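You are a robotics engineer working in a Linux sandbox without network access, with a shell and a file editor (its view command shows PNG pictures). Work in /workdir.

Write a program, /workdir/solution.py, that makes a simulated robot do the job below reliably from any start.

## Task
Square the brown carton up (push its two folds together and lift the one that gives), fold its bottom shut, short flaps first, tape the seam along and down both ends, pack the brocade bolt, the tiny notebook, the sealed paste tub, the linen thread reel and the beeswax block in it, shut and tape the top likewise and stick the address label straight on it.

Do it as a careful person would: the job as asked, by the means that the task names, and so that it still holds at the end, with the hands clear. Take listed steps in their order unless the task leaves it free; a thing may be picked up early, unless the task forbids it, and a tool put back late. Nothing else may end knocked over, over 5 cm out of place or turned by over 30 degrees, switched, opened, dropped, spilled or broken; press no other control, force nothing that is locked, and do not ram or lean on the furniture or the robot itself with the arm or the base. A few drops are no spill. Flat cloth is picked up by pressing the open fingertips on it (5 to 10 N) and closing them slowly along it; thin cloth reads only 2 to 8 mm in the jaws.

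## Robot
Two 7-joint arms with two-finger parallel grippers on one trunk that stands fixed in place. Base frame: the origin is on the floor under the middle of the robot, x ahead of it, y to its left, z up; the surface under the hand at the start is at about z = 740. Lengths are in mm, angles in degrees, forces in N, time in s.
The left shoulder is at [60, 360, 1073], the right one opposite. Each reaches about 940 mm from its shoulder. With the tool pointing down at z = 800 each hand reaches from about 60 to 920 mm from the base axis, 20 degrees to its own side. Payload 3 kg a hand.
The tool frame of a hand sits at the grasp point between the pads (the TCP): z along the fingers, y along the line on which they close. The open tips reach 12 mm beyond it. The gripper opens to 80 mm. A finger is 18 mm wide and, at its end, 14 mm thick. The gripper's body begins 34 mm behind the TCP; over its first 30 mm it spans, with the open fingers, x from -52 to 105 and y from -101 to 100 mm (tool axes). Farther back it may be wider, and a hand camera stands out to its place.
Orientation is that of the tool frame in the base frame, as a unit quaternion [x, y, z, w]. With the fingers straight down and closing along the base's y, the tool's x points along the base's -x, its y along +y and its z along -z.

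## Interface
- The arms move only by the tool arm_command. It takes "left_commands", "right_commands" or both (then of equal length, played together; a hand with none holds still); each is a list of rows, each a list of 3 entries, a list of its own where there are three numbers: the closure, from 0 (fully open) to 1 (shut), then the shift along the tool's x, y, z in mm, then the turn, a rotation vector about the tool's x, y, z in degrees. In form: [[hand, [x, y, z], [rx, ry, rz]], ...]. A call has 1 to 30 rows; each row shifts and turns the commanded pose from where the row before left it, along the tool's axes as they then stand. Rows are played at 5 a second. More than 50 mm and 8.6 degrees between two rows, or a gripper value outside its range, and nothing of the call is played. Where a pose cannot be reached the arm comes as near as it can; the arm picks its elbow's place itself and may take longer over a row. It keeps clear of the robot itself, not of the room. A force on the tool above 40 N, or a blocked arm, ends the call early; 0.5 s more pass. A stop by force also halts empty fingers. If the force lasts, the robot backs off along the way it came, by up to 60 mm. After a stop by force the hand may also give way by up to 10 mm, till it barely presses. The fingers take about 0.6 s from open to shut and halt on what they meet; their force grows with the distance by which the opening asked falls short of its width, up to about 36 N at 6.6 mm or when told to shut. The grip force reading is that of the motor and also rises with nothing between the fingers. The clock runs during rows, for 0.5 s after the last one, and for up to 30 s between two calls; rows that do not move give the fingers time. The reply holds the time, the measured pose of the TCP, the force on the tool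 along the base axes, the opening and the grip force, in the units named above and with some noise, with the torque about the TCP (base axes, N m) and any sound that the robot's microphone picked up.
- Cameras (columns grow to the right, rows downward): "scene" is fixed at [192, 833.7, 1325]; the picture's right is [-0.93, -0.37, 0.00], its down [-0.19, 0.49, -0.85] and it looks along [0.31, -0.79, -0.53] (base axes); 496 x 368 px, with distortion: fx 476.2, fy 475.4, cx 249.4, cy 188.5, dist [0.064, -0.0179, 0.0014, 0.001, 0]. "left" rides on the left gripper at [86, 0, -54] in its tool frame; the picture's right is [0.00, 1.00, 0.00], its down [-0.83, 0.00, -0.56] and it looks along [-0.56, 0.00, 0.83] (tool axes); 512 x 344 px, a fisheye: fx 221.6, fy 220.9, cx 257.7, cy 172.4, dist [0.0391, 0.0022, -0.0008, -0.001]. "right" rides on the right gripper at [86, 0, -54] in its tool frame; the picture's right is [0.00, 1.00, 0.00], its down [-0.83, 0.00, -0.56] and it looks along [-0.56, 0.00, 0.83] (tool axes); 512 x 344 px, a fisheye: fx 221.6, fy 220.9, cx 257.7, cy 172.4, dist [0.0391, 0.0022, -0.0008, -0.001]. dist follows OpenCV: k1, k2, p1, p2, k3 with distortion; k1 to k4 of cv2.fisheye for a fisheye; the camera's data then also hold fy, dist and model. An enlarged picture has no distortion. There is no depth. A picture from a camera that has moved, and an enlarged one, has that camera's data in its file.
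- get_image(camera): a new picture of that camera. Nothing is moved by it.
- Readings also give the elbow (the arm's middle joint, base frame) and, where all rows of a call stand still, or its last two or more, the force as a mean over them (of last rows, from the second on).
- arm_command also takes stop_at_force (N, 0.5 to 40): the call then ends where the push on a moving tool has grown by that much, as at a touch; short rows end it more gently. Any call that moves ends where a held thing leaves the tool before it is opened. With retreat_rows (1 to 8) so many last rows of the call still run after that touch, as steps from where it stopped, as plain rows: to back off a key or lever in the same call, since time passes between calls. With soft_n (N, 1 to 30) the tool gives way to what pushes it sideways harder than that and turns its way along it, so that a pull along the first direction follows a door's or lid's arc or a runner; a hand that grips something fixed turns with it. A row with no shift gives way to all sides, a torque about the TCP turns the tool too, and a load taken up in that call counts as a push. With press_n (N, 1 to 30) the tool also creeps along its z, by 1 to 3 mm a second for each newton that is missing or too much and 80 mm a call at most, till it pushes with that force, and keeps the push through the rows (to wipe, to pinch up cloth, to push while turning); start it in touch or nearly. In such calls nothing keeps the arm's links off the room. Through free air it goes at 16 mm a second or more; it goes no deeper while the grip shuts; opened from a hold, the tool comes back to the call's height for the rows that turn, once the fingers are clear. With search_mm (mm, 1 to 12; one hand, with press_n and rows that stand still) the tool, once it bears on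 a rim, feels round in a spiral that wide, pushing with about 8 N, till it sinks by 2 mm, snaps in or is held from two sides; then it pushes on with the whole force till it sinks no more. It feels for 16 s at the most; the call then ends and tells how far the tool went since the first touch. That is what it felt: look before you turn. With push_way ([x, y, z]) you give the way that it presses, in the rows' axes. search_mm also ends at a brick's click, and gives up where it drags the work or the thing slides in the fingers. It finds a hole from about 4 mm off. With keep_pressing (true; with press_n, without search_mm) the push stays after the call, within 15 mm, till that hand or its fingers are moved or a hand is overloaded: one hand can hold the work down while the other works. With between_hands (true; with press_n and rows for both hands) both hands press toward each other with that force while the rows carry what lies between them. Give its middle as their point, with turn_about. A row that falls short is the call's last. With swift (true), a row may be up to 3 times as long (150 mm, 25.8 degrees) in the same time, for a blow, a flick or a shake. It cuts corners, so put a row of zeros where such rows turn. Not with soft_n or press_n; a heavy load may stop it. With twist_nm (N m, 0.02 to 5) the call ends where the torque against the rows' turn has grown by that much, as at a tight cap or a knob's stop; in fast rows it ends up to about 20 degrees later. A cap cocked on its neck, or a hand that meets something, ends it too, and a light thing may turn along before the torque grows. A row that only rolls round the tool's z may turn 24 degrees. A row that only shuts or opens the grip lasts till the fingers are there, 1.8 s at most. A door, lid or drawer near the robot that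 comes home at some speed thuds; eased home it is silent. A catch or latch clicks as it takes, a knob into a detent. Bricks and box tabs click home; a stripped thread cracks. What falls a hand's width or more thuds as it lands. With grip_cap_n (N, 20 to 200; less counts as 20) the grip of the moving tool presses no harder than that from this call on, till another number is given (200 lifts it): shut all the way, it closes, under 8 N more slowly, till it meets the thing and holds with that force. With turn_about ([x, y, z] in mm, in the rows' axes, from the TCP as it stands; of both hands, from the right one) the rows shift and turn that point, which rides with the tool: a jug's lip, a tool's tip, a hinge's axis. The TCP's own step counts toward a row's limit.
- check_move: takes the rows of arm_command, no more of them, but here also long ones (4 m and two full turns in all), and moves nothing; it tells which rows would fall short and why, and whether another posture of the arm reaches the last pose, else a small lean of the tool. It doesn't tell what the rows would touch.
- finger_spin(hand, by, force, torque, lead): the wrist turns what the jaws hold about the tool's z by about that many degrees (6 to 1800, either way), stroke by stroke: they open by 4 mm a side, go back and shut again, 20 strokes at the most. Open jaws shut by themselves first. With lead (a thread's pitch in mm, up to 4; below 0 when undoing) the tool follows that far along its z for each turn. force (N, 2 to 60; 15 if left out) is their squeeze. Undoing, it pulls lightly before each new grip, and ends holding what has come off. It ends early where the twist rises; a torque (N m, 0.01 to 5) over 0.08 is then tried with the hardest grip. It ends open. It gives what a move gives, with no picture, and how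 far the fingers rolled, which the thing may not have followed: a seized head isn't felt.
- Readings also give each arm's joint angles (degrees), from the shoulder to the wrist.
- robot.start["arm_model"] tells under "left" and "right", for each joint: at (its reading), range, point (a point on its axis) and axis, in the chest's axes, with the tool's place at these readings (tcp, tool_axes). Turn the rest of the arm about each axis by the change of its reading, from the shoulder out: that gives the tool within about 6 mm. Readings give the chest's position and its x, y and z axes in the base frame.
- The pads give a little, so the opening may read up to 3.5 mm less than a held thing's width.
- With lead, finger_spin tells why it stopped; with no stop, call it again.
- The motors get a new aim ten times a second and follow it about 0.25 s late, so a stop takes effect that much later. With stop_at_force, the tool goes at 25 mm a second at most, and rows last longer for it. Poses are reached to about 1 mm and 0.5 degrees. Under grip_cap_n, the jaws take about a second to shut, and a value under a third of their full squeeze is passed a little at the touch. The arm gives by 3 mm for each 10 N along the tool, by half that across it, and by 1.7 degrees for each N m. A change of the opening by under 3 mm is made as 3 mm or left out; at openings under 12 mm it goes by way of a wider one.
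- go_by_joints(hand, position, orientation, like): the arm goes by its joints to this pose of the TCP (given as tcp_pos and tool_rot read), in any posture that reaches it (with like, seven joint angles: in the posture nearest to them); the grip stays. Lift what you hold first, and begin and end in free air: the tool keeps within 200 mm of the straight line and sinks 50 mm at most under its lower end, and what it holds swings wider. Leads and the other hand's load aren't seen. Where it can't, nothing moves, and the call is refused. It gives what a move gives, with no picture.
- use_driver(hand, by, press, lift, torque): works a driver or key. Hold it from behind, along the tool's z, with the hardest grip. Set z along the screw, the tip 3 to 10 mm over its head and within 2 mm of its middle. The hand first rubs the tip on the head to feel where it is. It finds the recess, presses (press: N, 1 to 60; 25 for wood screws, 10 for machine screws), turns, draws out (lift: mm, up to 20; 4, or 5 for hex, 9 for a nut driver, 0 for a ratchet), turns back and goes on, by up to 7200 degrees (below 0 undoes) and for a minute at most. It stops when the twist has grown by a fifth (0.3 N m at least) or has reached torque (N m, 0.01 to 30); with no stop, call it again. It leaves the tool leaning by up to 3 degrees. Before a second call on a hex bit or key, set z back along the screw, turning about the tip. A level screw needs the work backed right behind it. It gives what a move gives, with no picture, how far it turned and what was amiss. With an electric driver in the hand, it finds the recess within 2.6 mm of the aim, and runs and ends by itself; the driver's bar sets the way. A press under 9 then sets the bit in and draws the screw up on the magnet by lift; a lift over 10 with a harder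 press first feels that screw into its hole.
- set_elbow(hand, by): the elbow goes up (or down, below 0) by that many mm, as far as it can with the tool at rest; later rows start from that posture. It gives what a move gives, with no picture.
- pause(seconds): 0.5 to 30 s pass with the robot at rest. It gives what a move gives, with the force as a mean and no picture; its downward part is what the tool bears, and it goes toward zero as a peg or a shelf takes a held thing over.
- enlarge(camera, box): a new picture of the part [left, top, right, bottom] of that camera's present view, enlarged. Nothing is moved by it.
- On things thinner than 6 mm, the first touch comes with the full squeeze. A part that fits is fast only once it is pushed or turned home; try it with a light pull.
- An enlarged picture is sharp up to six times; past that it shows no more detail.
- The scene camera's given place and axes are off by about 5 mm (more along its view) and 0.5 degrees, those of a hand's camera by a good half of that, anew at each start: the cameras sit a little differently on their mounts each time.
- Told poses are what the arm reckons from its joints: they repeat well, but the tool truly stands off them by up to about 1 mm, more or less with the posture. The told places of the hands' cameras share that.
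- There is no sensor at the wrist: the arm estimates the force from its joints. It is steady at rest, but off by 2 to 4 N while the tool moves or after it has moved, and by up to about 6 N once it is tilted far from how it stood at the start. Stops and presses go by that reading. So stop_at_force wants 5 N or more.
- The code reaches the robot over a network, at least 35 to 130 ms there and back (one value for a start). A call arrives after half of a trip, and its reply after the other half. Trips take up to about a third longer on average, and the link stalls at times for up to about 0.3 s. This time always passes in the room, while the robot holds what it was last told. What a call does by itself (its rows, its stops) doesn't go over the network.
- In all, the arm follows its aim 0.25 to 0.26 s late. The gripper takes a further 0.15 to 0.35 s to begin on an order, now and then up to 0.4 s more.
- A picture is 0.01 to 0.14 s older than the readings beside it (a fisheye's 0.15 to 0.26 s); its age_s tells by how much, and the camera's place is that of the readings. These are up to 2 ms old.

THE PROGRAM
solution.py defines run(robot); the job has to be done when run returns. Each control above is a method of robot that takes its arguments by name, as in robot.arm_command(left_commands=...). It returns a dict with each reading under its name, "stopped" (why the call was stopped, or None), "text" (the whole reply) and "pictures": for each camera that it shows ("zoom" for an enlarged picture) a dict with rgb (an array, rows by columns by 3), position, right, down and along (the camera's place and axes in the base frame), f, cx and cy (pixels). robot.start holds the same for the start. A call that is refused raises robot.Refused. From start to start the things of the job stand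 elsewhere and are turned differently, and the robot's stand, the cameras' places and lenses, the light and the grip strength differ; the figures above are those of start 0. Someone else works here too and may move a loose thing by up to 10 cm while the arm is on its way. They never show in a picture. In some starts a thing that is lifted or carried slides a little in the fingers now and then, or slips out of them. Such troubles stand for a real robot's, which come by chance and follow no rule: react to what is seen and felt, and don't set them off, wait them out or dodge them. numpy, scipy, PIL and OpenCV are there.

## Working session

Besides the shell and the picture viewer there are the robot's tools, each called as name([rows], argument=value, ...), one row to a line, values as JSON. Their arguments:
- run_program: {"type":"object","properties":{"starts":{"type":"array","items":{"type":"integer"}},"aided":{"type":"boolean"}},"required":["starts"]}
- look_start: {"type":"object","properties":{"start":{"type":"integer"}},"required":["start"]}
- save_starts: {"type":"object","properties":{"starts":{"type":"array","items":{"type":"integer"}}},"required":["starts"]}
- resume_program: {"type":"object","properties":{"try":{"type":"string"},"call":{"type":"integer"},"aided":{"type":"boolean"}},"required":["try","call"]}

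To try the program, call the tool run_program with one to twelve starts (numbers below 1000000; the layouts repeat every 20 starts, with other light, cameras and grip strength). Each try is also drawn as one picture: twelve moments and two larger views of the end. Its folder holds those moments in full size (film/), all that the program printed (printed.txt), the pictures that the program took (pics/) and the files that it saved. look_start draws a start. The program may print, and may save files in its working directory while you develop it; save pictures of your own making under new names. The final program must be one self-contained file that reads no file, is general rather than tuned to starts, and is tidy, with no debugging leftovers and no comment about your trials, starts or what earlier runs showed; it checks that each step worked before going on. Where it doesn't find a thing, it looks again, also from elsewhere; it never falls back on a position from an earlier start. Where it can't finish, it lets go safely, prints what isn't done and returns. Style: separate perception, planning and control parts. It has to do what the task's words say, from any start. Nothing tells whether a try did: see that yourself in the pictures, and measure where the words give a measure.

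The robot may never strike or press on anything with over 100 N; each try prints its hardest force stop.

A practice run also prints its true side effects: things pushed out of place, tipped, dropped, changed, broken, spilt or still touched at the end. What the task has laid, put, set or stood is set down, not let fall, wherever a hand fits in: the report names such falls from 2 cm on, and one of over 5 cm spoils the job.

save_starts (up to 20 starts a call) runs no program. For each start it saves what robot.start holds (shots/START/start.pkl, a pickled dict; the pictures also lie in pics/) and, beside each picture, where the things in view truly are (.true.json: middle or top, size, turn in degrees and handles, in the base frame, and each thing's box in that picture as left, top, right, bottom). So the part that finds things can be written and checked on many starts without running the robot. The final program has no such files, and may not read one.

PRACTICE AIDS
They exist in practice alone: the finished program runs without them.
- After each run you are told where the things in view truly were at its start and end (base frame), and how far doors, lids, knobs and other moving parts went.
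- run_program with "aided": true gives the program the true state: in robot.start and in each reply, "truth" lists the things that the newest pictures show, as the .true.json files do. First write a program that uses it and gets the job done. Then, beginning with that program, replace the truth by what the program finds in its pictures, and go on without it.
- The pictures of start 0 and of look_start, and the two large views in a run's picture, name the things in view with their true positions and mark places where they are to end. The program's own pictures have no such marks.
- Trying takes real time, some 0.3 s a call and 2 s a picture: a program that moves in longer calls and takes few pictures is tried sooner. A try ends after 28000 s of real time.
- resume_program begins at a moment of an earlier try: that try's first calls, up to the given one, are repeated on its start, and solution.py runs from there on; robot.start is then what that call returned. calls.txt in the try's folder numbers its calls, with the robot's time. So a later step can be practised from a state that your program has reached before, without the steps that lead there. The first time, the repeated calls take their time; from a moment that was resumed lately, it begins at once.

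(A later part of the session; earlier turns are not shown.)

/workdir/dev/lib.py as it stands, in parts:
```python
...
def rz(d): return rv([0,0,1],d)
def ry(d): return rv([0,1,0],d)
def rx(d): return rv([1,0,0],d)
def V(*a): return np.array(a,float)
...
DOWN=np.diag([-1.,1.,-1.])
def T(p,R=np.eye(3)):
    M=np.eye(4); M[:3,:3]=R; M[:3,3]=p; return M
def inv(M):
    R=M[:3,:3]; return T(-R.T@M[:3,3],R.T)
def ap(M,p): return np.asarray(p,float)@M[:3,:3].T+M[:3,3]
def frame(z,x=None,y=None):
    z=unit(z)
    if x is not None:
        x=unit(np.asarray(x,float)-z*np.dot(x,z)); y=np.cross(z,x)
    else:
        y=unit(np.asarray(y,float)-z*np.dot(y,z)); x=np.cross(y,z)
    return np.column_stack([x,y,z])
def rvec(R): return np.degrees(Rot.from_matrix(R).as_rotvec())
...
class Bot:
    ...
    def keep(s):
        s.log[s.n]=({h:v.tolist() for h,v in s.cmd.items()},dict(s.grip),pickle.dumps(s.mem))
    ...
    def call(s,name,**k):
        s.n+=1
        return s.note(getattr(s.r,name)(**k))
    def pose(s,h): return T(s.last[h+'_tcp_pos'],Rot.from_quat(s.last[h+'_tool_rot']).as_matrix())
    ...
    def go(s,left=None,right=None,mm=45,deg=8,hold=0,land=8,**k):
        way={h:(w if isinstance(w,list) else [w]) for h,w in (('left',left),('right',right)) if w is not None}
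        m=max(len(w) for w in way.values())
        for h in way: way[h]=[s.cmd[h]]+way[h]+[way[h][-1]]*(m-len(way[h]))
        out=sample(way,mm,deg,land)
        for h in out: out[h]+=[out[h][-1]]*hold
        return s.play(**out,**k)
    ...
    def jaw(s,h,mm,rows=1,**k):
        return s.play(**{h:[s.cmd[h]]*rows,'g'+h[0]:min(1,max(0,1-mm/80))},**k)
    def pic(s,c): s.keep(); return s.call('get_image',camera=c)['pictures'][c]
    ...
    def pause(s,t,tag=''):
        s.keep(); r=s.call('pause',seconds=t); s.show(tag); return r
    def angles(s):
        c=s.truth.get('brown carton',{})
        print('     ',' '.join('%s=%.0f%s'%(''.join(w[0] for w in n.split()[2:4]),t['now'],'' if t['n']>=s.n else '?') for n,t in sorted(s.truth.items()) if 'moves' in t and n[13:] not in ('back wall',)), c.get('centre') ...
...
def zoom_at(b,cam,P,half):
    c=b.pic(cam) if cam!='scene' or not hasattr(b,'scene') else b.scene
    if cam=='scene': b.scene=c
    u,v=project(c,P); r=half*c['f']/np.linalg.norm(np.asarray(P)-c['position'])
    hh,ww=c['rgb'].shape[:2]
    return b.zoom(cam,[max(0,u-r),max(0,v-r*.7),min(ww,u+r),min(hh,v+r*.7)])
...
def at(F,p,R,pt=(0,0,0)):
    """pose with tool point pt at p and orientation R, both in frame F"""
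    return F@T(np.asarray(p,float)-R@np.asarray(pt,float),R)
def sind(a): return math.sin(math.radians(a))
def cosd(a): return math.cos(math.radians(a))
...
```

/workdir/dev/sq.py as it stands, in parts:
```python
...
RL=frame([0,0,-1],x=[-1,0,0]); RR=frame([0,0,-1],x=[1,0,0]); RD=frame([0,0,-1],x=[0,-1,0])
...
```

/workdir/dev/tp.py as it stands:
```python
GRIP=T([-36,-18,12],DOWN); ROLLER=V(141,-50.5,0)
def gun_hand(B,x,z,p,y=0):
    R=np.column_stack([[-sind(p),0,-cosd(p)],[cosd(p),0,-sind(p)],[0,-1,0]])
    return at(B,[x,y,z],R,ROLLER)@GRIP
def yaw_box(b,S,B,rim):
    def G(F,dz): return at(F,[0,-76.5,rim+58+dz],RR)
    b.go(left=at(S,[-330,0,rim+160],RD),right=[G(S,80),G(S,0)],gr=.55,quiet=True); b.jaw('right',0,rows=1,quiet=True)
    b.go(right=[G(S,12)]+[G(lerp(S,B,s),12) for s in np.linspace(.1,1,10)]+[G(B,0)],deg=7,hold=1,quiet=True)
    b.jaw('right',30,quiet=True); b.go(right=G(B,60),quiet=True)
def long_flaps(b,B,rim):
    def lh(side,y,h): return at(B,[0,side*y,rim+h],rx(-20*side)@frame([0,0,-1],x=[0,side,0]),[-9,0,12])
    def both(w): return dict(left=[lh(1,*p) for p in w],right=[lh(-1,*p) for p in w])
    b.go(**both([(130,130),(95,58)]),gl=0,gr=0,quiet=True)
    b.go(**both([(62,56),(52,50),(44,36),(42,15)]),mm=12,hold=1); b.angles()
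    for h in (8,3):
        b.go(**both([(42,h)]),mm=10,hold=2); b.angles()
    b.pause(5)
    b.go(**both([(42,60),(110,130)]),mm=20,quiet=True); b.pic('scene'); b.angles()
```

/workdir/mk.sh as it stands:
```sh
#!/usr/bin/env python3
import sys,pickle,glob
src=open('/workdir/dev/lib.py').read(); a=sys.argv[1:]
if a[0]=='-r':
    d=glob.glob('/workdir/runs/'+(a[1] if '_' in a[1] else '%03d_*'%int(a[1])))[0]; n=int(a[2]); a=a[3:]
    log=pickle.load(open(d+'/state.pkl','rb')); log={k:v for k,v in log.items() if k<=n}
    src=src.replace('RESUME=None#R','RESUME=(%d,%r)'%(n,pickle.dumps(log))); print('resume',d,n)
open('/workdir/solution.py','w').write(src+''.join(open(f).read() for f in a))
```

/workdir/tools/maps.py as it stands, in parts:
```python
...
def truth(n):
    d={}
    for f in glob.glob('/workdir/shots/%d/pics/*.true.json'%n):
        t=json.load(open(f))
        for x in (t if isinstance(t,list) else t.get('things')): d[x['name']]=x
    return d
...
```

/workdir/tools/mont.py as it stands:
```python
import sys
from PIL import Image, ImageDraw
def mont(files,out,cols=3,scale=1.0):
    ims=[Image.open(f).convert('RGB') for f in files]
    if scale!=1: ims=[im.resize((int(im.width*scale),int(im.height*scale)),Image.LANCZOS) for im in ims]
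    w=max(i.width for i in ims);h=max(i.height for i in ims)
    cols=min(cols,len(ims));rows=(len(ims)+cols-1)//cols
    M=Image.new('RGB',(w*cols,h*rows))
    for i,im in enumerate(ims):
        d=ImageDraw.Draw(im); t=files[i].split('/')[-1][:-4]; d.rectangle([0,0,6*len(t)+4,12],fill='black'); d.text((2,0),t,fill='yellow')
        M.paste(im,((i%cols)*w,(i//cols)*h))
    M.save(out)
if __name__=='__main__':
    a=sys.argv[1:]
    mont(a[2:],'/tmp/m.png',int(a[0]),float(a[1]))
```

resume_program(try="043_start8", call=111, aided=true)

```text
start 8: the program ran to its end; ended at 256 s after 21 calls; force stops 0; side effects: none; picture: runs/045_start8/film.png
truly, at the start (base frame, mm): brown carton middle [559.0, 103.0, 742.0], turned -85.0 degrees; brocade bolt middle [663.0, 420.0, 758.0], turned -89.0 degrees; brown carton inside top [514.0, 99.0, 818.0], turned -85.0 degrees; tiny notebook middle [707.0, 324.0, 755.0], turned -95.0 degrees; sealed paste tub middle [602.0, 326.0, 765.0], turned -91.0 degrees; linen thread reel middle [496.0, 323.0, 765.0], turned -91.0 degrees; beeswax block middle [523.0, 418.0, 756.0], turned -83.0 degrees; address label middle [614.0, -414.0, 821.0], turned -95.0 degrees; brown carton back bottom flap middle [482.0, -54.0, 751.0], turned to 0.0 degrees (shut 90.0, open 0.0); brown carton right bottom flap middle [489.0, -89.0, 744.0], turned to -0.0 degrees (shut 90.0, open 0.0); brown carton back wall middle [571.0, -47.0, 751.0], turned to 178.0 degrees (shut 90.0, open 0.0); goods board middle [597.0, 376.0, 743.0], turned -91.0 degrees; brown carton front bottom flap middle [470.0, 96.0, 742.0], turned to 0.0 degrees (shut 90.0, open 0.0); brown carton back top flap middle [659.0, -40.0, 751.0],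 turned to 0.0 degrees (shut 90.0, open 0.0); brown carton left bottom flap middle [471.0, 131.0, 748.0], turned to 0.0 degrees (shut 90.0, open 0.0); brown carton left wall middle [556.0, 138.0, 748.0], turned to 2.0 degrees (shut 90.0, open 0.0)
truly, at the end (base frame, mm): brown carton middle [515.0, -14.0, 792.0], turned 178.0 degrees; brocade bolt middle [663.0, 420.0, 758.0], turned -89.0 degrees; tiny notebook middle [707.0, 324.0, 755.0], turned -95.0 degrees; sealed paste tub middle [602.0, 326.0, 765.0], turned -91.0 degrees; linen thread reel middle [496.0, 323.0, 765.0], turned -91.0 degrees; beeswax block middle [523.0, 418.0, 756.0], turned -83.0 degrees; address label middle [614.0, -414.0, 821.0], turned -95.0 degrees; brown carton back top flap middle [515.0, 178.0, 844.0], turned to -89.2 degrees (shut 90.0, open 0.0); brown carton front top flap middle [513.0, -52.0, 843.0], turned to -89.7 degrees (shut 90.0, open 0.0); brown carton back wall middle [513.0, 140.0, 792.0], turned to 92.5 degrees (shut 90.0, open 0.0); brown carton left top flap middle [626.0, 60.0, 877.0], turned to -0.0 degrees (shut 90.0, open 0.0); brown carton right top flap middle [402.0, 67.0, 877.0], turned to 0.0 degrees (shut 90.0, open 0.0); brown carton left wall middle [626.0, 60.0, 792.0], turned to 87.5 degrees (shut 90.0, open 0.0); brown carton right wall middle [402.0, 67.0, 792.0], turned to 87.5 degrees (shut 90.0, open 0.0); brown carton back bottom flap middle [512.0, 102.0, 742.0], turned to 90.3 degrees (shut 90.0, open 0.0); brown carton left bottom flap middle [588.0, 59.0, 746.0], turned to 91.1 degrees (shut 90.0, open 0.0)
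truly, parts that move: brown carton back bottom flap turns from 90 (shut) to 0 (open) degrees: 0 at the start, 0 to 90.3 on the way, 90.3 at the end; brown carton right bottom flap turns from 90 (shut) to 0 (open) degrees: -0 at the start, -0 to 90.3 on the way, 90.2 at the end; brown carton back wall turns from 90 (shut) to 0 (open) degrees: 178 at the start, 92.5 to 178 on the way, 92.5 at the end; brown carton front bottom flap turns from 90 (shut) to 0 (open) degrees: 0 at the start, 0 to 0 on the way, 0 at the end; brown carton back top flap turns from 90 (shut) to 0 (open) degrees: 0 at the start, -150.6 to 1.4 on the way, -89.2 at the end; brown carton left bottom flap turns from 90 (shut) to 0 (open) degrees: 0 at the start, 0 to 91.1 on the way, 91.1 at the end; brown carton left wall turns from 90 (shut) to 0 (open) degrees: 2 at the start, 2 to 87.5 on the way, 87.5 at the end; brown carton front top flap turns from 90 (shut) to 0 (open) degrees: 0.2 at the start, -151.4 to 0.2 on the way, -89.7 at the end
#114  t=231 |L e(0 0 3) F(0 2 7) o0.0 |R e(1 -1 4) F(-1 1 5) o0.0
      bb=90 bt=-89 ft=-88 lt=-0 lw=88 rt=0 rw=88 [515.0, -13.0, 792.0] 178.0 90
#116  t=232 |L e(0 0 2) F(-0 -1 6) o0.0 |R e(1 0 3) F(1 3 5) o0.0
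      bb=90 bt=-106 ft=-106 lt=-0 lw=88 rt=0 rw=88 [515.0, -14.0, 792.0] 178.0 90
#118  t=233 |L e(-0 -0 3) F(-0 1 7) o0.0 |R e(1 0 3) F(-0 0 6) o0.0
      bb=90 bt=-120 ft=-120 lt=-0 lw=88 rt=0 rw=88 [515.0, -14.0, 792.0] 178.0 90
#120  t=235 |L e(0 1 3) F(1 2 6) o0.0 |R e(1 -0 3) F(0 -2 6) o0.0
      bb=90 bt=-130 ft=-131 lt=-0 lw=88 rt=0 rw=88 [515.0, -14.0, 792.0] 178.0 90
#122  t=236 |L e(0 1 3) F(2 4 6) o0.0 |R e(1 -1 3) F(1 -3 6) o0.0
      bb=90 bt=-140 ft=-141 lt=-0 lw=88 rt=0 rw=88 [515.0, -14.0, 792.0] 178.0 90
#124  t=237 |L e(0 2 2) F(2 4 4) o0.0 |R e(1 -2 2) F(-0 -2 4) o0.0
      bb=90 bt=-150 ft=-151 lt=-0 lw=88 rt=0 rw=88 [515.0, -14.0, 792.0] 178.0 90
#126  t=242 |L e(0 2 2) F(2 4 4) o0.0 |R e(1 -2 2) F(0 -2 4) o0.0
#129  t=245 |L e(0 1 1) F(-1 1 0) o0.0 |R e(0 -0 1) F(-1 2 -1) o0.0
      bb=90 bt=-89 ft=-90 lt=-0 lw=88 rb=90 rt=0 rw=88 [515.0, -14.0, 792.0] 178.0 90
#131  t=256 |L e(0 1 0) F(-1 1 -0) o0.0 |R e(0 -0 1) F(-1 2 -1) o0.0
      bb=90 bt=-89 ft=-90 lt=-0 lw=88 rb=90 rt=0 rw=88 [515.0, -14.0, 792.0] 178.0 90
real 66 s, began at 754
```

```bash
cd /workdir
tail -2 runs/045_start8/calls.txt
cat > dev/e28.py <<'E'
GOODS={'bolt':((663,420),-89,24),'note':((706.5,324),-95,18),'tub':((602,326),-91,38),'reel':((496,323),-91,38),'wax':((523,418),-83,20)}
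def main(b):
    B=T([514,63,740],rz(-2)); b.mem['B']=B; floor=6.5; rim=103.5
    b.go(left=T([550,350,1050],DOWN),right=T([500,-300,1080],DOWN),gl=0,gr=0,quiet=True)
    def move(n,yaw,tp,e,depth,w,put):
        (x,y),_,h=GOODS[n]; P=T([x,y,746+h+12-depth],rz(yaw))@T([e,0,0],ry(tp)@DOWN)
        b.go(left=[T([0,0,1010-P[2,3]])@P,T([0,0,40])@P,P],gl=1-min(80,w+26)/80,quiet=True); b.jaw('left',0,grip_cap_n=20,tag=n)
        b.go(left=[T([0,0,1030-P[2,3]])@P,T([0,0,1030-put[2,3]])@put,T([0,0,30])@put],quiet=True)
        b.go(left=put,mm=10,hold=1); zoom_at(b,'scene',ap(B,[0,0,100]),180)
        b.jaw('left',w+7,rows=3); b.go(left=T([0,0,1010-put[2,3]])@put,quiet=True); b.pic('left')
        print({k:(ap(inv(B),t['centre']),t.get('tilt'),t.get('yaw')) for k,t in b.truth.items() if n in k}); b.angles()
    across=lambda x,y,h: at(B,[x,y,rim+h-34],DOWN)
    move('bolt',1,-17,55,11,46,across(48,-17,3))
    move('note',-5,0,0,9,54,across(8,-16,2))
    move('tub',-90,15,0,14,48,at(B,[0,44,floor+37],rz(-90)@ry(15)@DOWN))
    move('wax',7,0,0,12,50,at(B,[8,-16,floor+42+21],DOWN)@T([0,0,-4]))
    move('reel',-90,0,0,14,36,at(B,[0,44,floor+38+37],rz(-90)@DOWN))
E
./mk.sh -r 045_start8 132 dev/kin.py dev/sq.py dev/tp.py dev/e28.py
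python3 - <<'E'
import sys; sys.path.insert(0,'/workdir/dev')
from lib import *
for t in (15,-17):
    R=ry(t)@DOWN; print(t,'z',R[:,2],'camera',R@V(96,0,-47))
E
```

```text
131 255.6 s pause
132 255.7 s get_image
resume /workdir/runs/045_start8 132
15 z [-0.3  0.  -1. ] camera [-80.6   0.   70.2]
-17 z [ 0.3  0.  -1. ] camera [-105.5    0.    16.9]
```

```bash
cd /workdir && sed -i "s/move('bolt',1,-17,/move('bolt',1,17,/" dev/e28.py && ./mk.sh -r 045_start8 132 dev/kin.py dev/sq.py dev/tp.py dev/e28.py
```

```text
resume /workdir/runs/045_start8 132
```

resume_program(try="045_start8", call=132, aided=true)

```text
start 8: the program ran to its end; ended at 350 s after 42 calls; force stops 0; side effects: brocade bolt was let fall 3 cm into its place; picture: runs/046_start8/film.png
truly, at the start (base frame, mm): brown carton middle [559.0, 103.0, 742.0], turned -85.0 degrees; brocade bolt middle [663.0, 420.0, 758.0], turned -89.0 degrees; brown carton inside top [514.0, 99.0, 818.0], turned -85.0 degrees; tiny notebook middle [707.0, 324.0, 755.0], turned -95.0 degrees; sealed paste tub middle [602.0, 326.0, 765.0], turned -91.0 degrees; linen thread reel middle [496.0, 323.0, 765.0], turned -91.0 degrees; beeswax block middle [523.0, 418.0, 756.0], turned -83.0 degrees; address label middle [614.0, -414.0, 821.0], turned -95.0 degrees; brown carton back bottom flap middle [482.0, -54.0, 751.0], turned to 0.0 degrees (shut 90.0, open 0.0); brown carton right bottom flap middle [489.0, -89.0, 744.0], turned to -0.0 degrees (shut 90.0, open 0.0); brown carton back wall middle [571.0, -47.0, 751.0], turned to 178.0 degrees (shut 90.0, open 0.0); goods board middle [597.0, 376.0, 743.0], turned -91.0 degrees; brown carton front bottom flap middle [470.0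, 96.0, 742.0], turned to 0.0 degrees (shut 90.0, open 0.0); brown carton back top flap middle [659.0, -40.0, 751.0], turned to 0.0 degrees (shut 90.0, open 0.0); brown carton left bottom flap middle [471.0, 131.0, 748.0], turned to 0.0 degrees (shut 90.0, open 0.0); brown carton left wall middle [556.0, 138.0, 748.0], turned to 2.0 degrees (shut 90.0, open 0.0)
truly, at the end (base frame, mm): brown carton middle [515.0, -14.0, 792.0], turned 178.0 degrees; brocade bolt middle [518.0, 46.0, 759.0], turned -92.0 degrees; tiny notebook middle [522.0, 47.0, 780.0], turned -92.0 degrees; sealed paste tub middle [515.0, 107.0, 763.0], turned -93.0 degrees; linen thread reel middle [515.0, 107.0, 801.0], turned -93.0 degrees; beeswax block middle [522.0, 47.0, 799.0], turned -92.0 degrees; address label middle [614.0, -414.0, 821.0], turned -95.0 degrees; brown carton right top flap middle [402.0, 67.0, 877.0], turned to 0.0 degrees (shut 90.0, open 0.0); brown carton left top flap middle [626.0, 60.0, 877.0], turned to -0.0 degrees (shut 90.0, open 0.0); brown carton back top flap middle [515.0, 178.0, 844.0], turned to -89.2 degrees (shut 90.0, open 0.0); brown carton back wall middle [513.0, 140.0, 792.0], turned to 92.5 degrees (shut 90.0, open 0.0); brown carton front top flap middle [513.0, -52.0, 843.0], turned to -89.7 degrees (shut 90.0, open 0.0); brown carton right wall middle [402.0, 67.0, 792.0], turned to 87.5 degrees (shut 90.0, open 0.0); brown carton left wall middle [626.0, 60.0, 792.0], turned to 87.5 degrees (shut 90.0, open 0.0); brown carton back bottom flap middle [512.0, 102.0, 742.0], turned to 90.3 degrees (shut 90.0, open 0.0); brown carton right bottom flap middle [440.0, 67.0, 746.0], turned to 90.0 degrees (shut 90.0, open 0.0)
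truly, parts that move: brown carton back bottom flap turns from 90 (shut) to 0 (open) degrees: 0 at the start, 0 to 90.3 on the way, 90.3 at the end; brown carton right bottom flap turns from 90 (shut) to 0 (open) degrees: -0 at the start, -0 to 90 on the way, 90 at the end; brown carton back wall turns from 90 (shut) to 0 (open) degrees: 178 at the start, 92.5 to 178 on the way, 92.5 at the end; brown carton front bottom flap turns from 90 (shut) to 0 (open) degrees: 0 at the start, 0 to 90.3 on the way, 90.3 at the end; brown carton back top flap turns from 90 (shut) to 0 (open) degrees: 0 at the start, -150.6 to 1.4 on the way, -89.2 at the end; brown carton left bottom flap turns from 90 (shut) to 0 (open) degrees: 0 at the start, 0 to 90 on the way, 90 at the end; brown carton left wall turns from 90 (shut) to 0 (open) degrees: 2 at the start, 2 to 87.5 on the way, 87.5 at the end; brown carton front top flap turns from 90 (shut) to 0 (open) degrees: 0.2 at the start, -151.4 to 0.2 on the way, -89.7 at the end
#135 bolt t=265 |L e(-1 -0 -0) F(-1 0 2) o45.6 |R e(0 1 1) F(-0 3 1) o79.6
#137  t=273 |L e(-1 -0 0) F(-0 1 -0) o45.6 |R e(0 1 1) F(-0 1 -1) o79.6
#140  t=274 |L e(-1 0 0) F(-0 1 0) o52.7 |R e(0 1 1) F(-0 1 -1) o79.6
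{'brocade bolt': (array([  4.6, -16.9,  19. ]), 0, -92.0)}
      bb=90? bt=-89 ft=-90 lb=90 lt=-0 lw=88 rt=0 rw=88 [515.0, -14.0, 792.0] 178.0 90
#144 note t=283 |L e(-1 0 0) F(-1 0 1) o53.4 |R e(0 1 1) F(-0 1 0) o79.6
#146  t=291 |L e(0 0 1) F(-0 1 3) o53.4 |R e(0 1 1) F(0 2 -0) o79.6
#148  t=293 |L e(-0 0 1) F(-0 1 3) o60.5 |R e(0 1 1) F(0 2 0) o79.6
{'tiny notebook': (array([  8.6, -15.7,  40. ]), 0, -92.0)}
      bb=90? bt=-89 fb=90 ft=-90 lb=90? lt=-0 lw=88 rb=90? rt=0 rw=88 [515.0, -14.0, 792.0] 178.0 90
#152 tub t=303 |L e(-1 0 -0) F(0 1 2) o47.6 |R e(0 1 1) F(1 1 0) o79.6
#154  t=310 |L e(-1 0 1) F(-0 -0 1) o47.6 |R e(0 1 1) F(0 1 0) o79.6
#156  t=311 |L e(-1 0 1) F(-0 -0 2) o55.4 |R e(0 1 1) F(0 1 0) o79.6
{'sealed paste tub': (array([-0.5, 44. , 23. ]), 0, -93.0)}
      bb=90 bt=-89 fb=90? ft=-90 lb=90? lt=-0 lw=88 rb=90? rt=0 rw=88 [515.0, -14.0, 792.0] 178.0 90
#160 wax t=321 |L e(-1 0 -0) F(0 1 2) o49.6 |R e(0 1 1) F(-1 1 -2) o79.6
#162  t=329 |L e(-1 0 1) F(0 1 2) o49.6 |R e(0 1 1) F(-0 1 1) o79.6
#164  t=331 |L e(-1 0 1) F(0 1 2) o56.4 |R e(0 1 1) F(-0 1 0) o79.6
{'beeswax block': (array([  8.6, -15.7,  59. ]), 0, -92.0)}
      bb=90? bt=-89 fb=90 ft=-90 lb=90? lt=-0 lw=88 rb=90? rt=0 rw=88 [515.0, -14.0, 792.0] 178.0 90
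#168 reel t=340 |L e(-1 1 0) F(0 0 2) o34.7 |R e(0 1 1) F(0 2 -0) o79.6
#170  t=347 |L e(-1 0 1) F(-0 1 2) o34.7 |R e(0 1 1) F(0 1 -1) o79.6
#172  t=348 |L e(-1 0 2) F(-0 1 3) o42.8 |R e(0 1 1) F(0 1 -1) o79.6
{'linen thread reel': (array([-0.5, 44. , 61. ]), 0, -93.0)}
      bb=90 bt=-89 fb=90? ft=-90 lb=90? lt=-0 lw=88 rb=90 rt=0 rw=88 [515.0, -14.0, 792.0] 178.0 90
real 180 s, began at 1005
```

```bash
cd /workdir && ls runs/046_start8/pics; python3 tools/mont.py 3 0.9 $(ls runs/046_start8/pics/*left.png | tail -3) $(ls runs/046_start8/pics/*zoom.png | sed -n '1p;3p;5p')
```

```text
173_scene.json
173_scene.png
180_scene.json
180_scene.png
181_zoom.json
181_zoom.png
184_left.json
184_left.png
190_zoom.json
190_zoom.png
193_left.json
193_left.png
199_zoom.json
199_zoom.png
202_left.json
202_left.png
208_zoom.json
208_zoom.png
211_left.json
211_left.png
217_zoom.json
217_zoom.png
220_left.json
220_left.png
```

View /tmp/m.png

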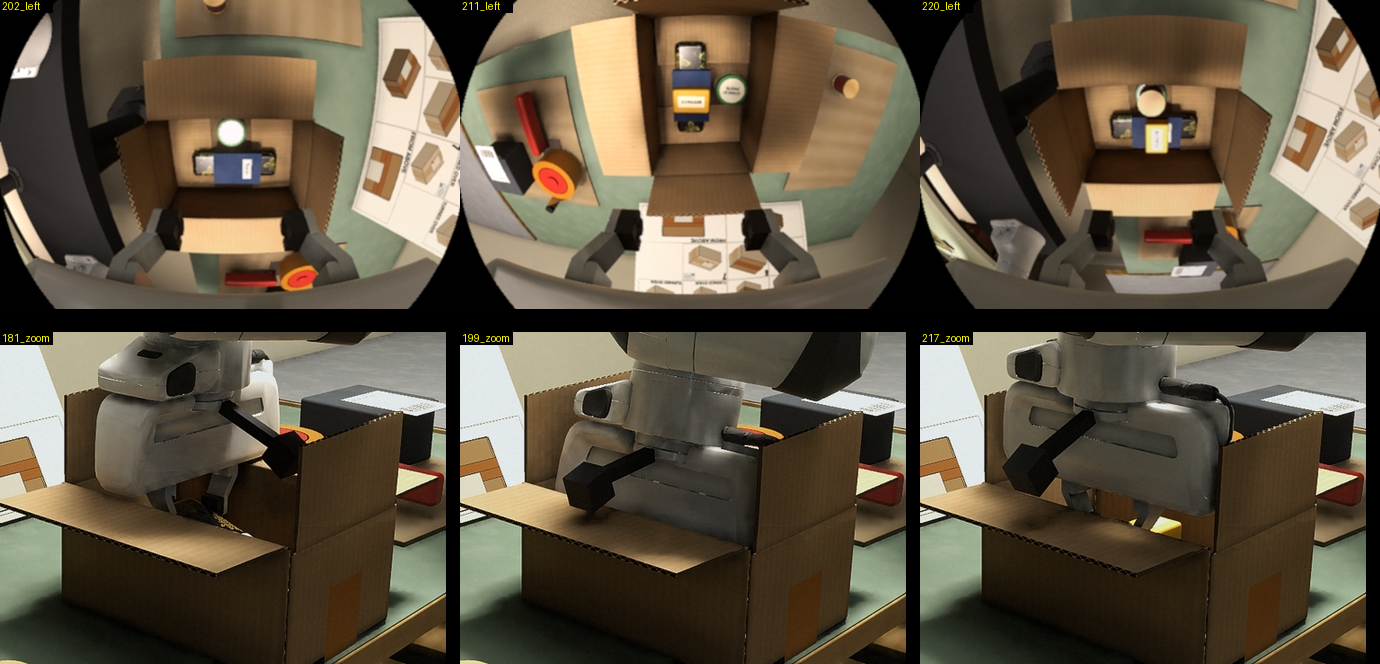

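```bash
cd /workdir
tail -2 runs/046_start8/calls.txt
cat > dev/e29.py <<'E'
def main(b):
    B=T([514,63,740],rz(-2)); b.mem['B']=B; rim=102
    def hand(side,x,h): return at(B,[side*x,0,rim+h],frame([0,0,-1],x=[0,side,0]),[0,0,12])
    def both(w): return dict(left=[hand(1,*p) for p in w],right=[hand(-1,*p) for p in w])
    b.go(left=T([0,80,0])@hand(1,195,170),right=T([0,-80,0])@hand(-1,195,170),gl=0,gr=0,quiet=True)
    b.go(**both([(195,110),(185,52)]),hold=1)
    b.go(**both([(165,52),(135,48),(119,35)]),mm=12,hold=1); b.pic('scene'); b.angles()
    b.go(**both([(119,-10)]),mm=12,hold=1); b.angles()
    b.go(**both([(119,-35)]),mm=10,hold=1); b.angles()
    for x in (128,134):
        b.go(**both([(x,-35)]),mm=8,hold=1); b.pic('scene'); b.angles()
    b.pause(5); print(b.last['left_joint angles'],b.last['right_joint angles'])
    b.go(**both([(119,-20),(119,130)]),quiet=True); b.pic('scene'); b.angles()
    def lh(side,y,h,back=0): return at(B,[0,side*y,rim+h],rx(-20*side)@frame([0,0,-1],x=[0,side,0]),[-9,0,12-back])
    def edge(side,a,d): return lh(side,75+76*sind(a)-d,1.5+76*cosd(a),12)
    def two(f,w): return dict(left=[f(1,*p) for p in w],right=[f(-1,*p) for p in w])
    b.go(left=[T([0,150,0])@b.cmd['left'],lh(1,190,110)],right=[T([0,-150,0])@b.cmd['right'],lh(-1,190,110)],quiet=True)
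    b.go(**two(edge,[(90,-20)]),hold=1)
    b.go(**two(edge,[(90,1)]),mm=8,hold=1); b.pic('scene'); b.angles()
    for A in ((85,80,75),(65,55),(45,35,25),(15,0)):
        b.go(**two(edge,[(a,2) for a in A]),mm=10,hold=1); b.pic('scene'); b.angles()
    b.go(**two(lh,[(62,56),(52,50),(44,36),(42,15)]),mm=12,hold=1); b.angles()
    for h in (8,3):
        b.go(**two(lh,[(42,h)]),mm=10,hold=2); b.angles()
    b.pause(5)
    b.go(**two(lh,[(42,60),(110,130)]),mm=20,quiet=True); b.pic('scene'); b.angles()
    print({k[:8]:(ap(inv(B),t['centre']),t.get('tilt')) for k,t in b.truth.items() if 'flap' in k and 'centre' in t})
E
./mk.sh -r 046_start8 174 dev/kin.py dev/sq.py dev/tp.py dev/e29.py
```

```text
173 350.2 s arm_command
174 350.3 s get_image
resume /workdir/runs/046_start8 174
```

resume_program(try="046_start8", call=174, aided=true)

```text
start 8: the program ran to its end; ended at 398 s after 31 calls; force stops 0; side effects: brocade bolt was let fall 3 cm into its place; picture: runs/047_start8/film.png
truly, at the start (base frame, mm): brown carton middle [559.0, 103.0, 742.0], turned -85.0 degrees; brocade bolt middle [663.0, 420.0, 758.0], turned -89.0 degrees; brown carton inside top [514.0, 99.0, 818.0], turned -85.0 degrees; tiny notebook middle [707.0, 324.0, 755.0], turned -95.0 degrees; sealed paste tub middle [602.0, 326.0, 765.0], turned -91.0 degrees; linen thread reel middle [496.0, 323.0, 765.0], turned -91.0 degrees; beeswax block middle [523.0, 418.0, 756.0], turned -83.0 degrees; address label middle [614.0, -414.0, 821.0], turned -95.0 degrees; brown carton back bottom flap middle [482.0, -54.0, 751.0], turned to 0.0 degrees (shut 90.0, open 0.0); brown carton right bottom flap middle [489.0, -89.0, 744.0], turned to -0.0 degrees (shut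 90.0, open 0.0); brown carton back wall middle [571.0, -47.0, 751.0], turned to 178.0 degrees (shut 90.0, open 0.0); goods board middle [597.0, 376.0, 743.0], turned -91.0 degrees; brown carton front bottom flap middle [470.0, 96.0, 742.0], turned to 0.0 degrees (shut 90.0, open 0.0); brown carton back top flap middle [659.0, -40.0, 751.0], turned to 0.0 degrees (shut 90.0, open 0.0); brown carton left bottom flap middle [471.0, 131.0, 748.0], turned to 0.0 degrees (shut 90.0, open 0.0); brown carton left wall middle [556.0, 138.0, 748.0], turned to 2.0 degrees (shut 90.0, open 0.0)
truly, at the end (base frame, mm): brown carton middle [515.0, -11.0, 792.0], turned 178.0 degrees; brocade bolt middle [519.0, 48.0, 759.0], turned -92.0 degrees; tiny notebook middle [523.0, 49.0, 780.0], turned -92.0 degrees; sealed paste tub middle [516.0, 109.0, 763.0], turned -93.0 degrees; linen thread reel middle [516.0, 109.0, 801.0], turned -93.0 degrees; beeswax block middle [523.0, 49.0, 799.0], turned -92.0 degrees; address label middle [614.0, -414.0, 821.0], turned -95.0 degrees; brown carton front top flap middle [516.0, 4.0, 878.0], turned to 23.9 degrees (shut 90.0, open 0.0); brown carton back top flap middle [514.0, 124.0, 877.0], turned to 28.5 degrees (shut 90.0, open 0.0); brown carton back wall middle [514.0, 142.0, 792.0], turned to 92.5 degrees (shut 90.0, open 0.0); brown carton right top flap middle [441.0, 69.0, 839.0], turned to 89.7 degrees (shut 90.0, open 0.0); brown carton left top flap middle [589.0, 61.0, 840.0], turned to 88.1 degrees (shut 90.0, open 0.0); brown carton right wall middle [403.0, 69.0, 792.0], turned to 87.5 degrees (shut 90.0, open 0.0); brown carton left wall middle [627.0, 62.0, 792.0], turned to 87.5 degrees (shut 90.0, open 0.0); brown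 carton back bottom flap middle [513.0, 104.0, 742.0], turned to 90.2 degrees (shut 90.0, open 0.0); brown carton front bottom flap middle [517.0, 27.0, 742.0], turned to 90.2 degrees (shut 90.0, open 0.0)
truly, parts that move: brown carton back bottom flap turns from 90 (shut) to 0 (open) degrees: 0 at the start, 0 to 90.3 on the way, 90.2 at the end; brown carton right bottom flap turns from 90 (shut) to 0 (open) degrees: -0 at the start, -0 to 90.2 on the way, 90 at the end; brown carton back wall turns from 90 (shut) to 0 (open) degrees: 178 at the start, 92.5 to 178 on the way, 92.5 at the end; brown carton front bottom flap turns from 90 (shut) to 0 (open) degrees: 0 at the start, 0 to 90.3 on the way, 90.2 at the end; brown carton back top flap turns from 90 (shut) to 0 (open) degrees: 0 at the start, -89.2 to 90.2 on the way, 28.5 at the end; brown carton left bottom flap turns from 90 (shut) to 0 (open) degrees: 0 at the start, 0 to 91.1 on the way, 90 at the end; brown carton left wall turns from 90 (shut) to 0 (open) degrees: 2 at the start, 2 to 87.5 on the way, 87.5 at the end; brown carton front top flap turns from 90 (shut) to 0 (open) degrees: -89.7 at the start, -89.8 to 86.1 on the way, 23.9 at the end
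t=98 rw=88 [516.0, -13.0, 792.0] 178.0 90
#180  t=362 |L e(-1 1 4) F(-1 0 5) o79.9 |R e(2 0 2) F(1 1 4) o79.9
      bb=90 bt=-89? fb=90 ft=-90? lb=90 lt=132 lw=88 rb=90 rt=134 rw=88 [516.0, -13.0, 792.0] 178.0 90
#181  t=363 |L e(-2 1 1) F(-4 0 2) o79.9 |R e(3 0 2) F(4 2 0) o79.9
      bb=90 bt=-89? fb=90 ft=-90? lb=90 lt=141 lw=88 rb=90 rt=143 rw=88 [516.0, -13.0, 792.0] 178.0 90
#183  t=364 |L e(-3 0 1) F(-4 -0 2) o79.9 |R e(3 -0 1) F(5 2 -1) o79.9
      bb=90 bt=-89? fb=90 ft=-90? lb=90 lt=148 lw=88 rb=90 rt=150 rw=88 [516.0, -13.0, 792.0] 178.0 90
#185  t=370 |L e(-3 0 1) F(-4 -0 2) o79.9 |R e(3 -0 1) F(5 1 -0) o79.9
[3.8, 42.1, 25.8, 100.7, -25.1, 43.2, -49.4] [16.7, 28.3, 34.0, 128.4, -31.0, 31.3, -13.5]
      bb=90? bt=-89 fb=90? ft=-90 lb=90 lt=88 lw=88 rb=90 rt=90 rw=88 [516.0, -13.0, 792.0] 178.0 90
#189  t=377 |L e(-1 1 1) F(-0 1 2) o79.9 |R e(1 0 1) F(0 1 -1) o79.6
#190  t=378 |L e(1 4 2) F(2 11 1) o79.9 |R e(1 -3 1) F(-1 -8 -2) o79.9
      bb=90 bt=-89 fb=90 ft=-90 lb=90? lt=88 lw=88? rb=90 rt=90 rw=88? [517.0, -13.0, 792.0] 178.0 90
#192  t=380 |L e(1 5 3) F(0 11 3) o79.9 |R e(1 -4 2) F(-1 -12 2) o79.9
      bb=90 bt=-73 fb=90 ft=-74 lb=90? lt=88 lw=88 rb=90? rt=90 rw=88 [517.0, -13.0, 792.0] 178.0 90
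#194  t=382 |L e(-1 0 1) F(-1 2 1) o79.9 |R e(1 1 1) F(0 2 -2) o79.6
      bb=90 bt=-49 fb=90 ft=-50 lb=90? lt=88 lw=87 rb=90? rt=90 rw=87 [516.0, -13.0, 792.0] 178.0 90
#196  t=384 |L e(-1 0 2) F(-0 3 -0) o79.9 |R e(0 0 1) F(-0 -2 -2) o79.6
      bb=90 bt=-19 fb=90 ft=-22 lb=90? lt=88 lw=87 rb=90? rt=90 rw=87 [516.0, -12.0, 792.0] 178.0 90
#198  t=386 |L e(-0 1 2) F(-0 3 2) o79.9 |R e(1 0 1) F(0 1 0) o79.6
      bb=90 bt=9 fb=90 ft=7 lb=90? lt=88 lw=87 rb=90? rt=90 rw=87 [516.0, -12.0, 792.0] 178.0 90
#200  t=388 |L e(-1 -0 4) F(1 0 7) o79.6 |R e(1 1 4) F(1 2 7) o79.6
      bb=90 bt=68 fb=90 ft=65 lb=90? lt=89 lw=87 rb=90? rt=90 rw=87 [516.0, -12.0, 792.0] 178.0 90
#201  t=389 |L e(-1 -2 6) F(-1 -2 13) o79.6 |R e(2 2 7) F(0 4 10) o79.6
      bb=90 bt=78 fb=90 ft=73 lb=90? lt=89 lw=87 rb=90? rt=90 rw=87 [516.0, -12.0, 792.0] 178.0 90
#202  t=390 |L e(-1 -2 6) F(-1 -5 13) o79.6 |R e(1 3 8) F(1 6 11) o79.6
      bb=90 bt=90 fb=90 ft=84 lb=90? lt=90 lw=87 rb=90? rt=90 rw=87 [516.0, -12.0, 792.0] 178.0 90
#203  t=396 |L e(-1 -2 6) F(-1 -5 13) o79.6 |R e(1 3 7) F(1 6 10) o79.6
      bb=90 bt=28 fb=90 ft=24 lb=90? lt=88 lw=88 rb=90? rt=90 rw=88 [515.0, -11.0, 792.0] 178.0 90
{'brown ca': (array([  4.3, -35.9,   2. ]), None)}
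real 120 s, began at 1411
```

```bash
cd /workdir
sed -n 184,190p runs/047_start8/calls.txt
cat > dev/e30.py <<'E'
def inhand(b):
    b.pic('scene'); t=b.truth['red tape gun']; print('     gun in hand',ap(GRIP@inv(b.pose('right')),t['centre']),t['n']==b.n)
def main(b):
    B=T([515,64,740],rz(-2)); b.mem['B']=B; rim=102; top=104.5
    def lh(side,y,h,back=0): return at(B,[66,side*y,rim+h],rx(-20*side)@frame([0,0,-1],x=[0,side,0]),[-9,0,12-back])
    def edge(side,a,d): return lh(side,75+76*sind(a)-d,1.5+76*cosd(a),12)
    def two(f,w): return dict(left=[f(1,*p) for p in w],right=[f(-1,*p) for p in w])
    g=1-50/80
    b.go(left=[T([0,150,0])@b.cmd['left'],lh(1,190,110)],right=[T([0,-150,0])@b.cmd['right'],lh(-1,190,110)],gl=g,gr=g,quiet=True)
    b.go(**two(edge,[(90,-20)]),quiet=True)
    b.go(**two(edge,[(90,-1)]+[(a,0) for a in range(80,-1,-10)]),mm=12,hold=1); b.pic('scene'); b.angles()
    b.go(**two(lh,[(62,56),(52,50),(44,36),(42,15),(42,3)]),mm=12,hold=15); b.angles()
    def A(y,h): return at(B,[-80,y,top+h],RL,[0,40,12])
    b.go(left=[lh(1,42,60),lh(1,110,130),A(150,130),A(85,62)],gl=0,quiet=True); b.pic('scene'); b.angles()
    b.go(left=[A(62,54),A(52,48),A(44,34),A(40,13),A(40,-8)],mm=12,hold=1); b.angles()
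    b.go(right=[lh(-1,42,40),lh(-1,130,130)],quiet=True); b.pic('scene'); b.angles()
    G=T([639,-264,775],rz(-5)); b.mem['G']=G; b.torq='right'
    b.go(right=[T([0,0,250])@G@GRIP,T([0,0,70])@G@GRIP],gr=.35,quiet=True)
    b.go(right=G@GRIP,mm=20,quiet=True); b.jaw('right',0)
    def R(x,z,p): return gun_hand(B,x,z,p)
    b.go(right=[T([0,0,200])@G@GRIP,gun_hand(B,130,top+110,20,y=-200),R(160,top+30,35),R(140,top-55,35)],hold=1); inhand(b)
    b.go(right=R(117,top-55,35),mm=8,hold=2)
    b.go(right=R(117,top-10,35),mm=10,hold=1)
    b.go(right=[R(117,top+4,35),R(116,top+15,30),R(106,top+15,0)],mm=8,deg=5,hold=0)
    b.go(right=[R(105,top+8,0),R(80,top+8,0)],mm=8,deg=4,hold=2)
    b.pic('scene'); b.angles(); zoom_at(b,'scene',ap(B,[60,0,110]),120)
    def Sd(h): return at(B,[0,58,top+h],rx(-40)@frame([0,0,-1],x=[0,1,0]),[9,0,12])
    b.go(left=[A(40,60),T([0,60,0])@Sd(70),Sd(10)],quiet=True)
    b.go(left=Sd(-9),mm=8,hold=2)
    b.go(right=[R(50,top+9,-15),R(-110,top+9,-15)],mm=15,hold=1); inhand(b)
    b.go(right=[R(-116,top+17,-20),R(-122,top+17,-65),R(-130,top+8,-65),R(-130,top-4,-65)],mm=10,deg=7,hold=1)
    x=-117
    b.go(right=R(x,top-6,-65),mm=6,hold=1)
    b.go(right=R(x,top-58,-65),mm=8,hold=1); b.angles(); zoom_at(b,'scene',ap(B,[-113,0,80]),100)
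    for p in (52,46,42,39):
        r=b.go(right=R(x,top-58,-p),mm=6,hold=1,tag='p%d'%p)
        if 'snap' in r['text']: break
    b.go(right=R(-140,top-58,-p),mm=8,hold=1)
    b.go(right=[R(-150,top+60,-20),gun_hand(B,0,top+100,0,y=-250)],left=T([0,30,100])@b.cmd['left']); inhand(b)
    zoom_at(b,'scene',ap(B,[0,0,70]),160); b.angles()
E
./mk.sh -r 047_start8 187 dev/kin.py dev/sq.py dev/tp.py dev/e30.py
```

```text
184 364.1 s get_image
185 369.7 s pause
186 372.1 s arm_command
187 372.2 s get_image
188 375.0 s arm_command
189 377.0 s arm_command
190 378.4 s arm_command
resume /workdir/runs/047_start8 187
```

resume_program(try="047_start8", call=187, aided=true)

```text
start 8: the program ran to its end; ended at 393 s after 6 calls; force stops 0; side effects: kit carton front top is still touched; brocade bolt was let fall 3 cm into its place; picture: runs/048_start8/film.png
truly, at the start (base frame, mm): brown carton middle [559.0, 103.0, 742.0], turned -85.0 degrees; brocade bolt middle [663.0, 420.0, 758.0], turned -89.0 degrees; brown carton inside top [514.0, 99.0, 818.0], turned -85.0 degrees; tiny notebook middle [707.0, 324.0, 755.0], turned -95.0 degrees; sealed paste tub middle [602.0, 326.0, 765.0], turned -91.0 degrees; linen thread reel middle [496.0, 323.0, 765.0], turned -91.0 degrees; beeswax block middle [523.0, 418.0, 756.0], turned -83.0 degrees; address label middle [614.0, -414.0, 821.0], turned -95.0 degrees; brown carton back bottom flap middle [482.0, -54.0, 751.0], turned to 0.0 degrees (shut 90.0, open 0.0); brown carton right bottom flap middle [489.0, -89.0, 744.0], turned to -0.0 degrees (shut 90.0, open 0.0); brown carton back wall middle [571.0, -47.0, 751.0], turned to 178.0 degrees (shut 90.0, open 0.0); goods board middle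 [597.0, 376.0, 743.0], turned -91.0 degrees; brown carton front bottom flap middle [470.0, 96.0, 742.0], turned to 0.0 degrees (shut 90.0, open 0.0); brown carton back top flap middle [659.0, -40.0, 751.0], turned to 0.0 degrees (shut 90.0, open 0.0); brown carton left bottom flap middle [471.0, 131.0, 748.0], turned to 0.0 degrees (shut 90.0, open 0.0); brown carton left wall middle [556.0, 138.0, 748.0], turned to 2.0 degrees (shut 90.0, open 0.0)
truly, at the end (base frame, mm): brown carton middle [516.0, -14.0, 792.0], turned 178.0 degrees; brocade bolt middle [520.0, 45.0, 759.0], turned -92.0 degrees; tiny notebook middle [524.0, 46.0, 780.0], turned -92.0 degrees; sealed paste tub middle [516.0, 106.0, 763.0], turned -93.0 degrees; linen thread reel middle [517.0, 106.0, 801.0], turned -93.0 degrees; beeswax block middle [524.0, 46.0, 799.0], turned -92.0 degrees; address label middle [614.0, -414.0, 821.0], turned -95.0 degrees; brown carton left top flap middle [589.0, 59.0, 839.0], turned to 89.7 degrees (shut 90.0, open 0.0); brown carton front top flap middle [518.0, 24.0, 843.0], turned to 90.0 degrees (shut 90.0, open 0.0); brown carton back top flap middle [515.0, 125.0, 878.0], turned to 23.0 degrees (shut 90.0, open 0.0); brown carton left wall middle [628.0, 59.0, 792.0], turned to 87.5 degrees (shut 90.0, open 0.0); brown carton right top flap middle [442.0, 67.0, 839.0], turned to 89.7 degrees (shut 90.0, open 0.0); brown carton left bottom flap middle [589.0, 59.0, 746.0], turned to 89.9 degrees (shut 90.0, open 0.0); brown carton front bottom flap middle [518.0, 24.0, 742.0], turned to 90.2 degrees (shut 90.0, open 0.0); brown carton right wall middle [404.0, 67.0, 792.0], turned to 87.5 degrees (shut 90.0, open 0.0); brown carton back wall middle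 [515.0, 140.0, 792.0], turned to 92.5 degrees (shut 90.0, open 0.0)
truly, parts that move: brown carton back bottom flap turns from 90 (shut) to 0 (open) degrees: 0 at the start, 0 to 90.3 on the way, 90.2 at the end; brown carton right bottom flap turns from 90 (shut) to 0 (open) degrees: -0 at the start, -0 to 90 on the way, 90 at the end; brown carton back wall turns from 90 (shut) to 0 (open) degrees: 178 at the start, 92.5 to 178 on the way, 92.5 at the end; brown carton front bottom flap turns from 90 (shut) to 0 (open) degrees: 0 at the start, 0 to 90.3 on the way, 90.2 at the end; brown carton back top flap turns from 90 (shut) to 0 (open) degrees: 0 at the start, -89.2 to 88.9 on the way, 23 at the end; brown carton left bottom flap turns from 90 (shut) to 0 (open) degrees: 0 at the start, 0 to 90 on the way, 89.9 at the end; brown carton left wall turns from 90 (shut) to 0 (open) degrees: 2 at the start, 2 to 87.5 on the way, 87.5 at the end; brown carton right top flap turns from 90 (shut) to 0 (open) degrees: 0 at the start, 0 to 150.4 on the way, 89.7 at the end
#190  t=382 |L e(0 1 2) F(-0 3 2) o49.0 |R e(1 0 1) F(-2 -2 -0) o49.6
      bb=90 bt=7 fb=90 ft=6 lb=90 lt=88 lw=88 rb=90? rt=90 rw=88? [516.0, -13.0, 792.0] 178.0 90
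#192  t=388 |L e(-0 -2 6) F(0 -3 13) o49.0 |R e(1 4 7) F(-0 9 10) o49.6
      bb=90 bt=89 fb=90 ft=87 lb=90 lt=90 lw=88 rb=90? rt=90 rw=88? [516.0, -13.0, 792.0] 178.0 90
#193  t=393 |L e(-0 9 11) F(-2 -0 2) o79.9 |R e(1 2 6) F(-2 4 9) o49.6
   short left [-49. -25.  84. 145.  37.  45.   4.]
real 45 s, began at 1693
```

```bash
cd /workdir && ls runs/048_start8/film | tail -4; python3 tools/mont.py 2 1 $(ls runs/048_start8/film/* | tail -4); python3 - <<'E'
import pickle
s=pickle.load(open('/workdir/shots/8/start.pkl','rb'))
print(s['arm_model']['left']['range'], s['chest position'])
E
```

```text
08_382s.png
09_382s.png
10_393s.png
11_393s.png
[[-164.0, 164.0], [-99.0, 99.0], [-164.0, 164.0], [6.0, 174.0], [-164.0, 164.0], [-33.0, 179.0], [-209.0, 119.0]] [-0.1, 0.1, 1073.0]
```

View /tmp/m.png

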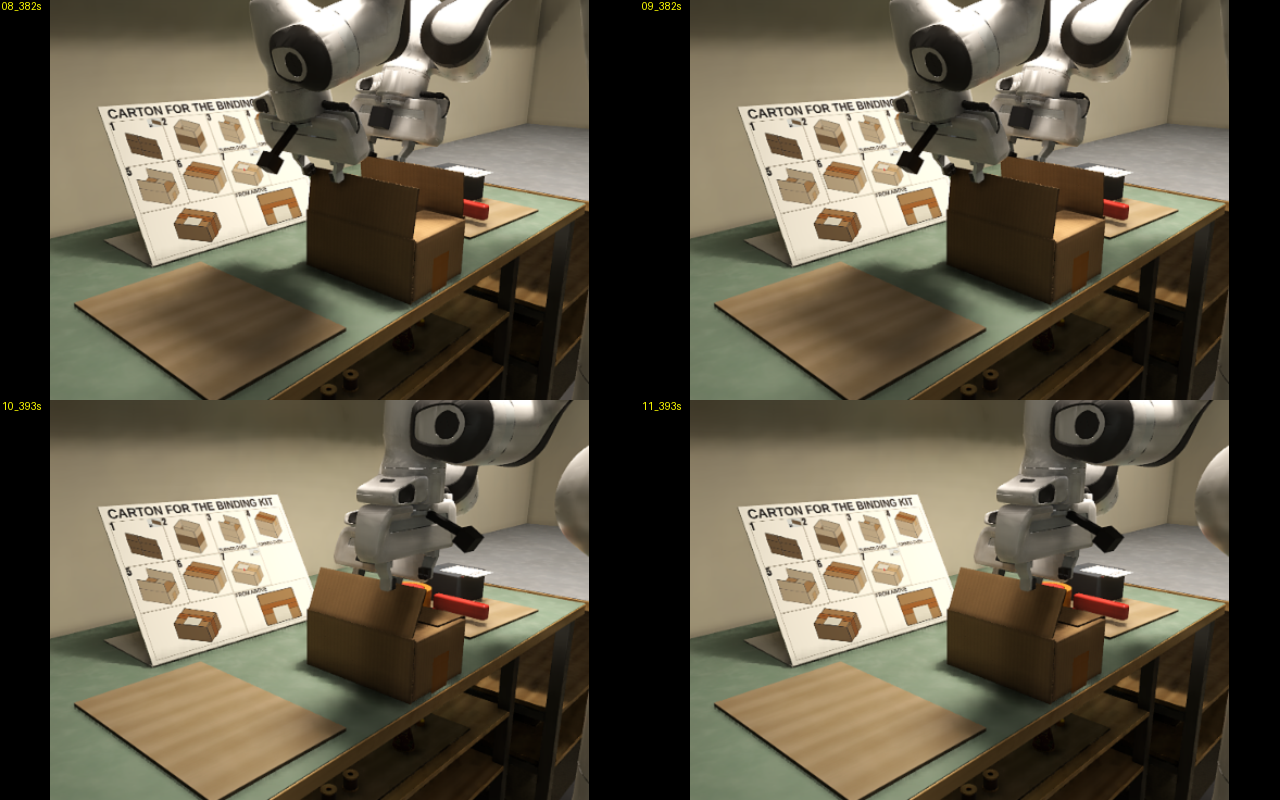

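```bash
cd /workdir && python3 - <<'E'
s=open('dev/e30.py').read()
a=s.index("    def A(y,h)"); c=s.index("    G=T([639")
s=s[:a]+'''    def A(y,h): return at(B,[-75,y,top+h],RL,[0,40,12])
    def P(y,h): return at(B,[80,-y,top+h],rx(25)@RR,[0,-12,12])
    b.go(left=[lh(1,42,60),lh(1,110,130),A(200,130)],right=[lh(-1,42,60),lh(-1,110,130),P(110,130)],gl=0,gr=1,quiet=True); b.pic('scene'); b.angles()
    b.go(right=[P(85,62),P(62,54),P(52,48),P(44,34),P(40,13),P(40,-5)],mm=14,hold=1); b.angles()
    D=inv(b.cmd['left'])@A(40,-8); b.keep(); print(b.call('check_move',left_commands=[[0,D[:3,3].tolist(),rvec(D[:3,:3]).tolist()]])['text'][:300])
    b.go(left=[A(85,62),A(62,54),A(52,48),A(44,34),A(40,13),A(40,-8)],mm=14,hold=1); b.angles(); print(b.last['left_joint angles'])
    b.go(right=[P(42,40),P(130,130)],quiet=True); b.pic('scene'); b.angles()
'''+s[c:]
s=s.replace("[66,side*y","[0,side*y").replace("g=1-50/80","g=0")
open('dev/e30.py','w').write(s)
E
./mk.sh -r 047_start8 187 dev/kin.py dev/sq.py dev/tp.py dev/e30.py
```

```text
resume /workdir/runs/047_start8 187
```

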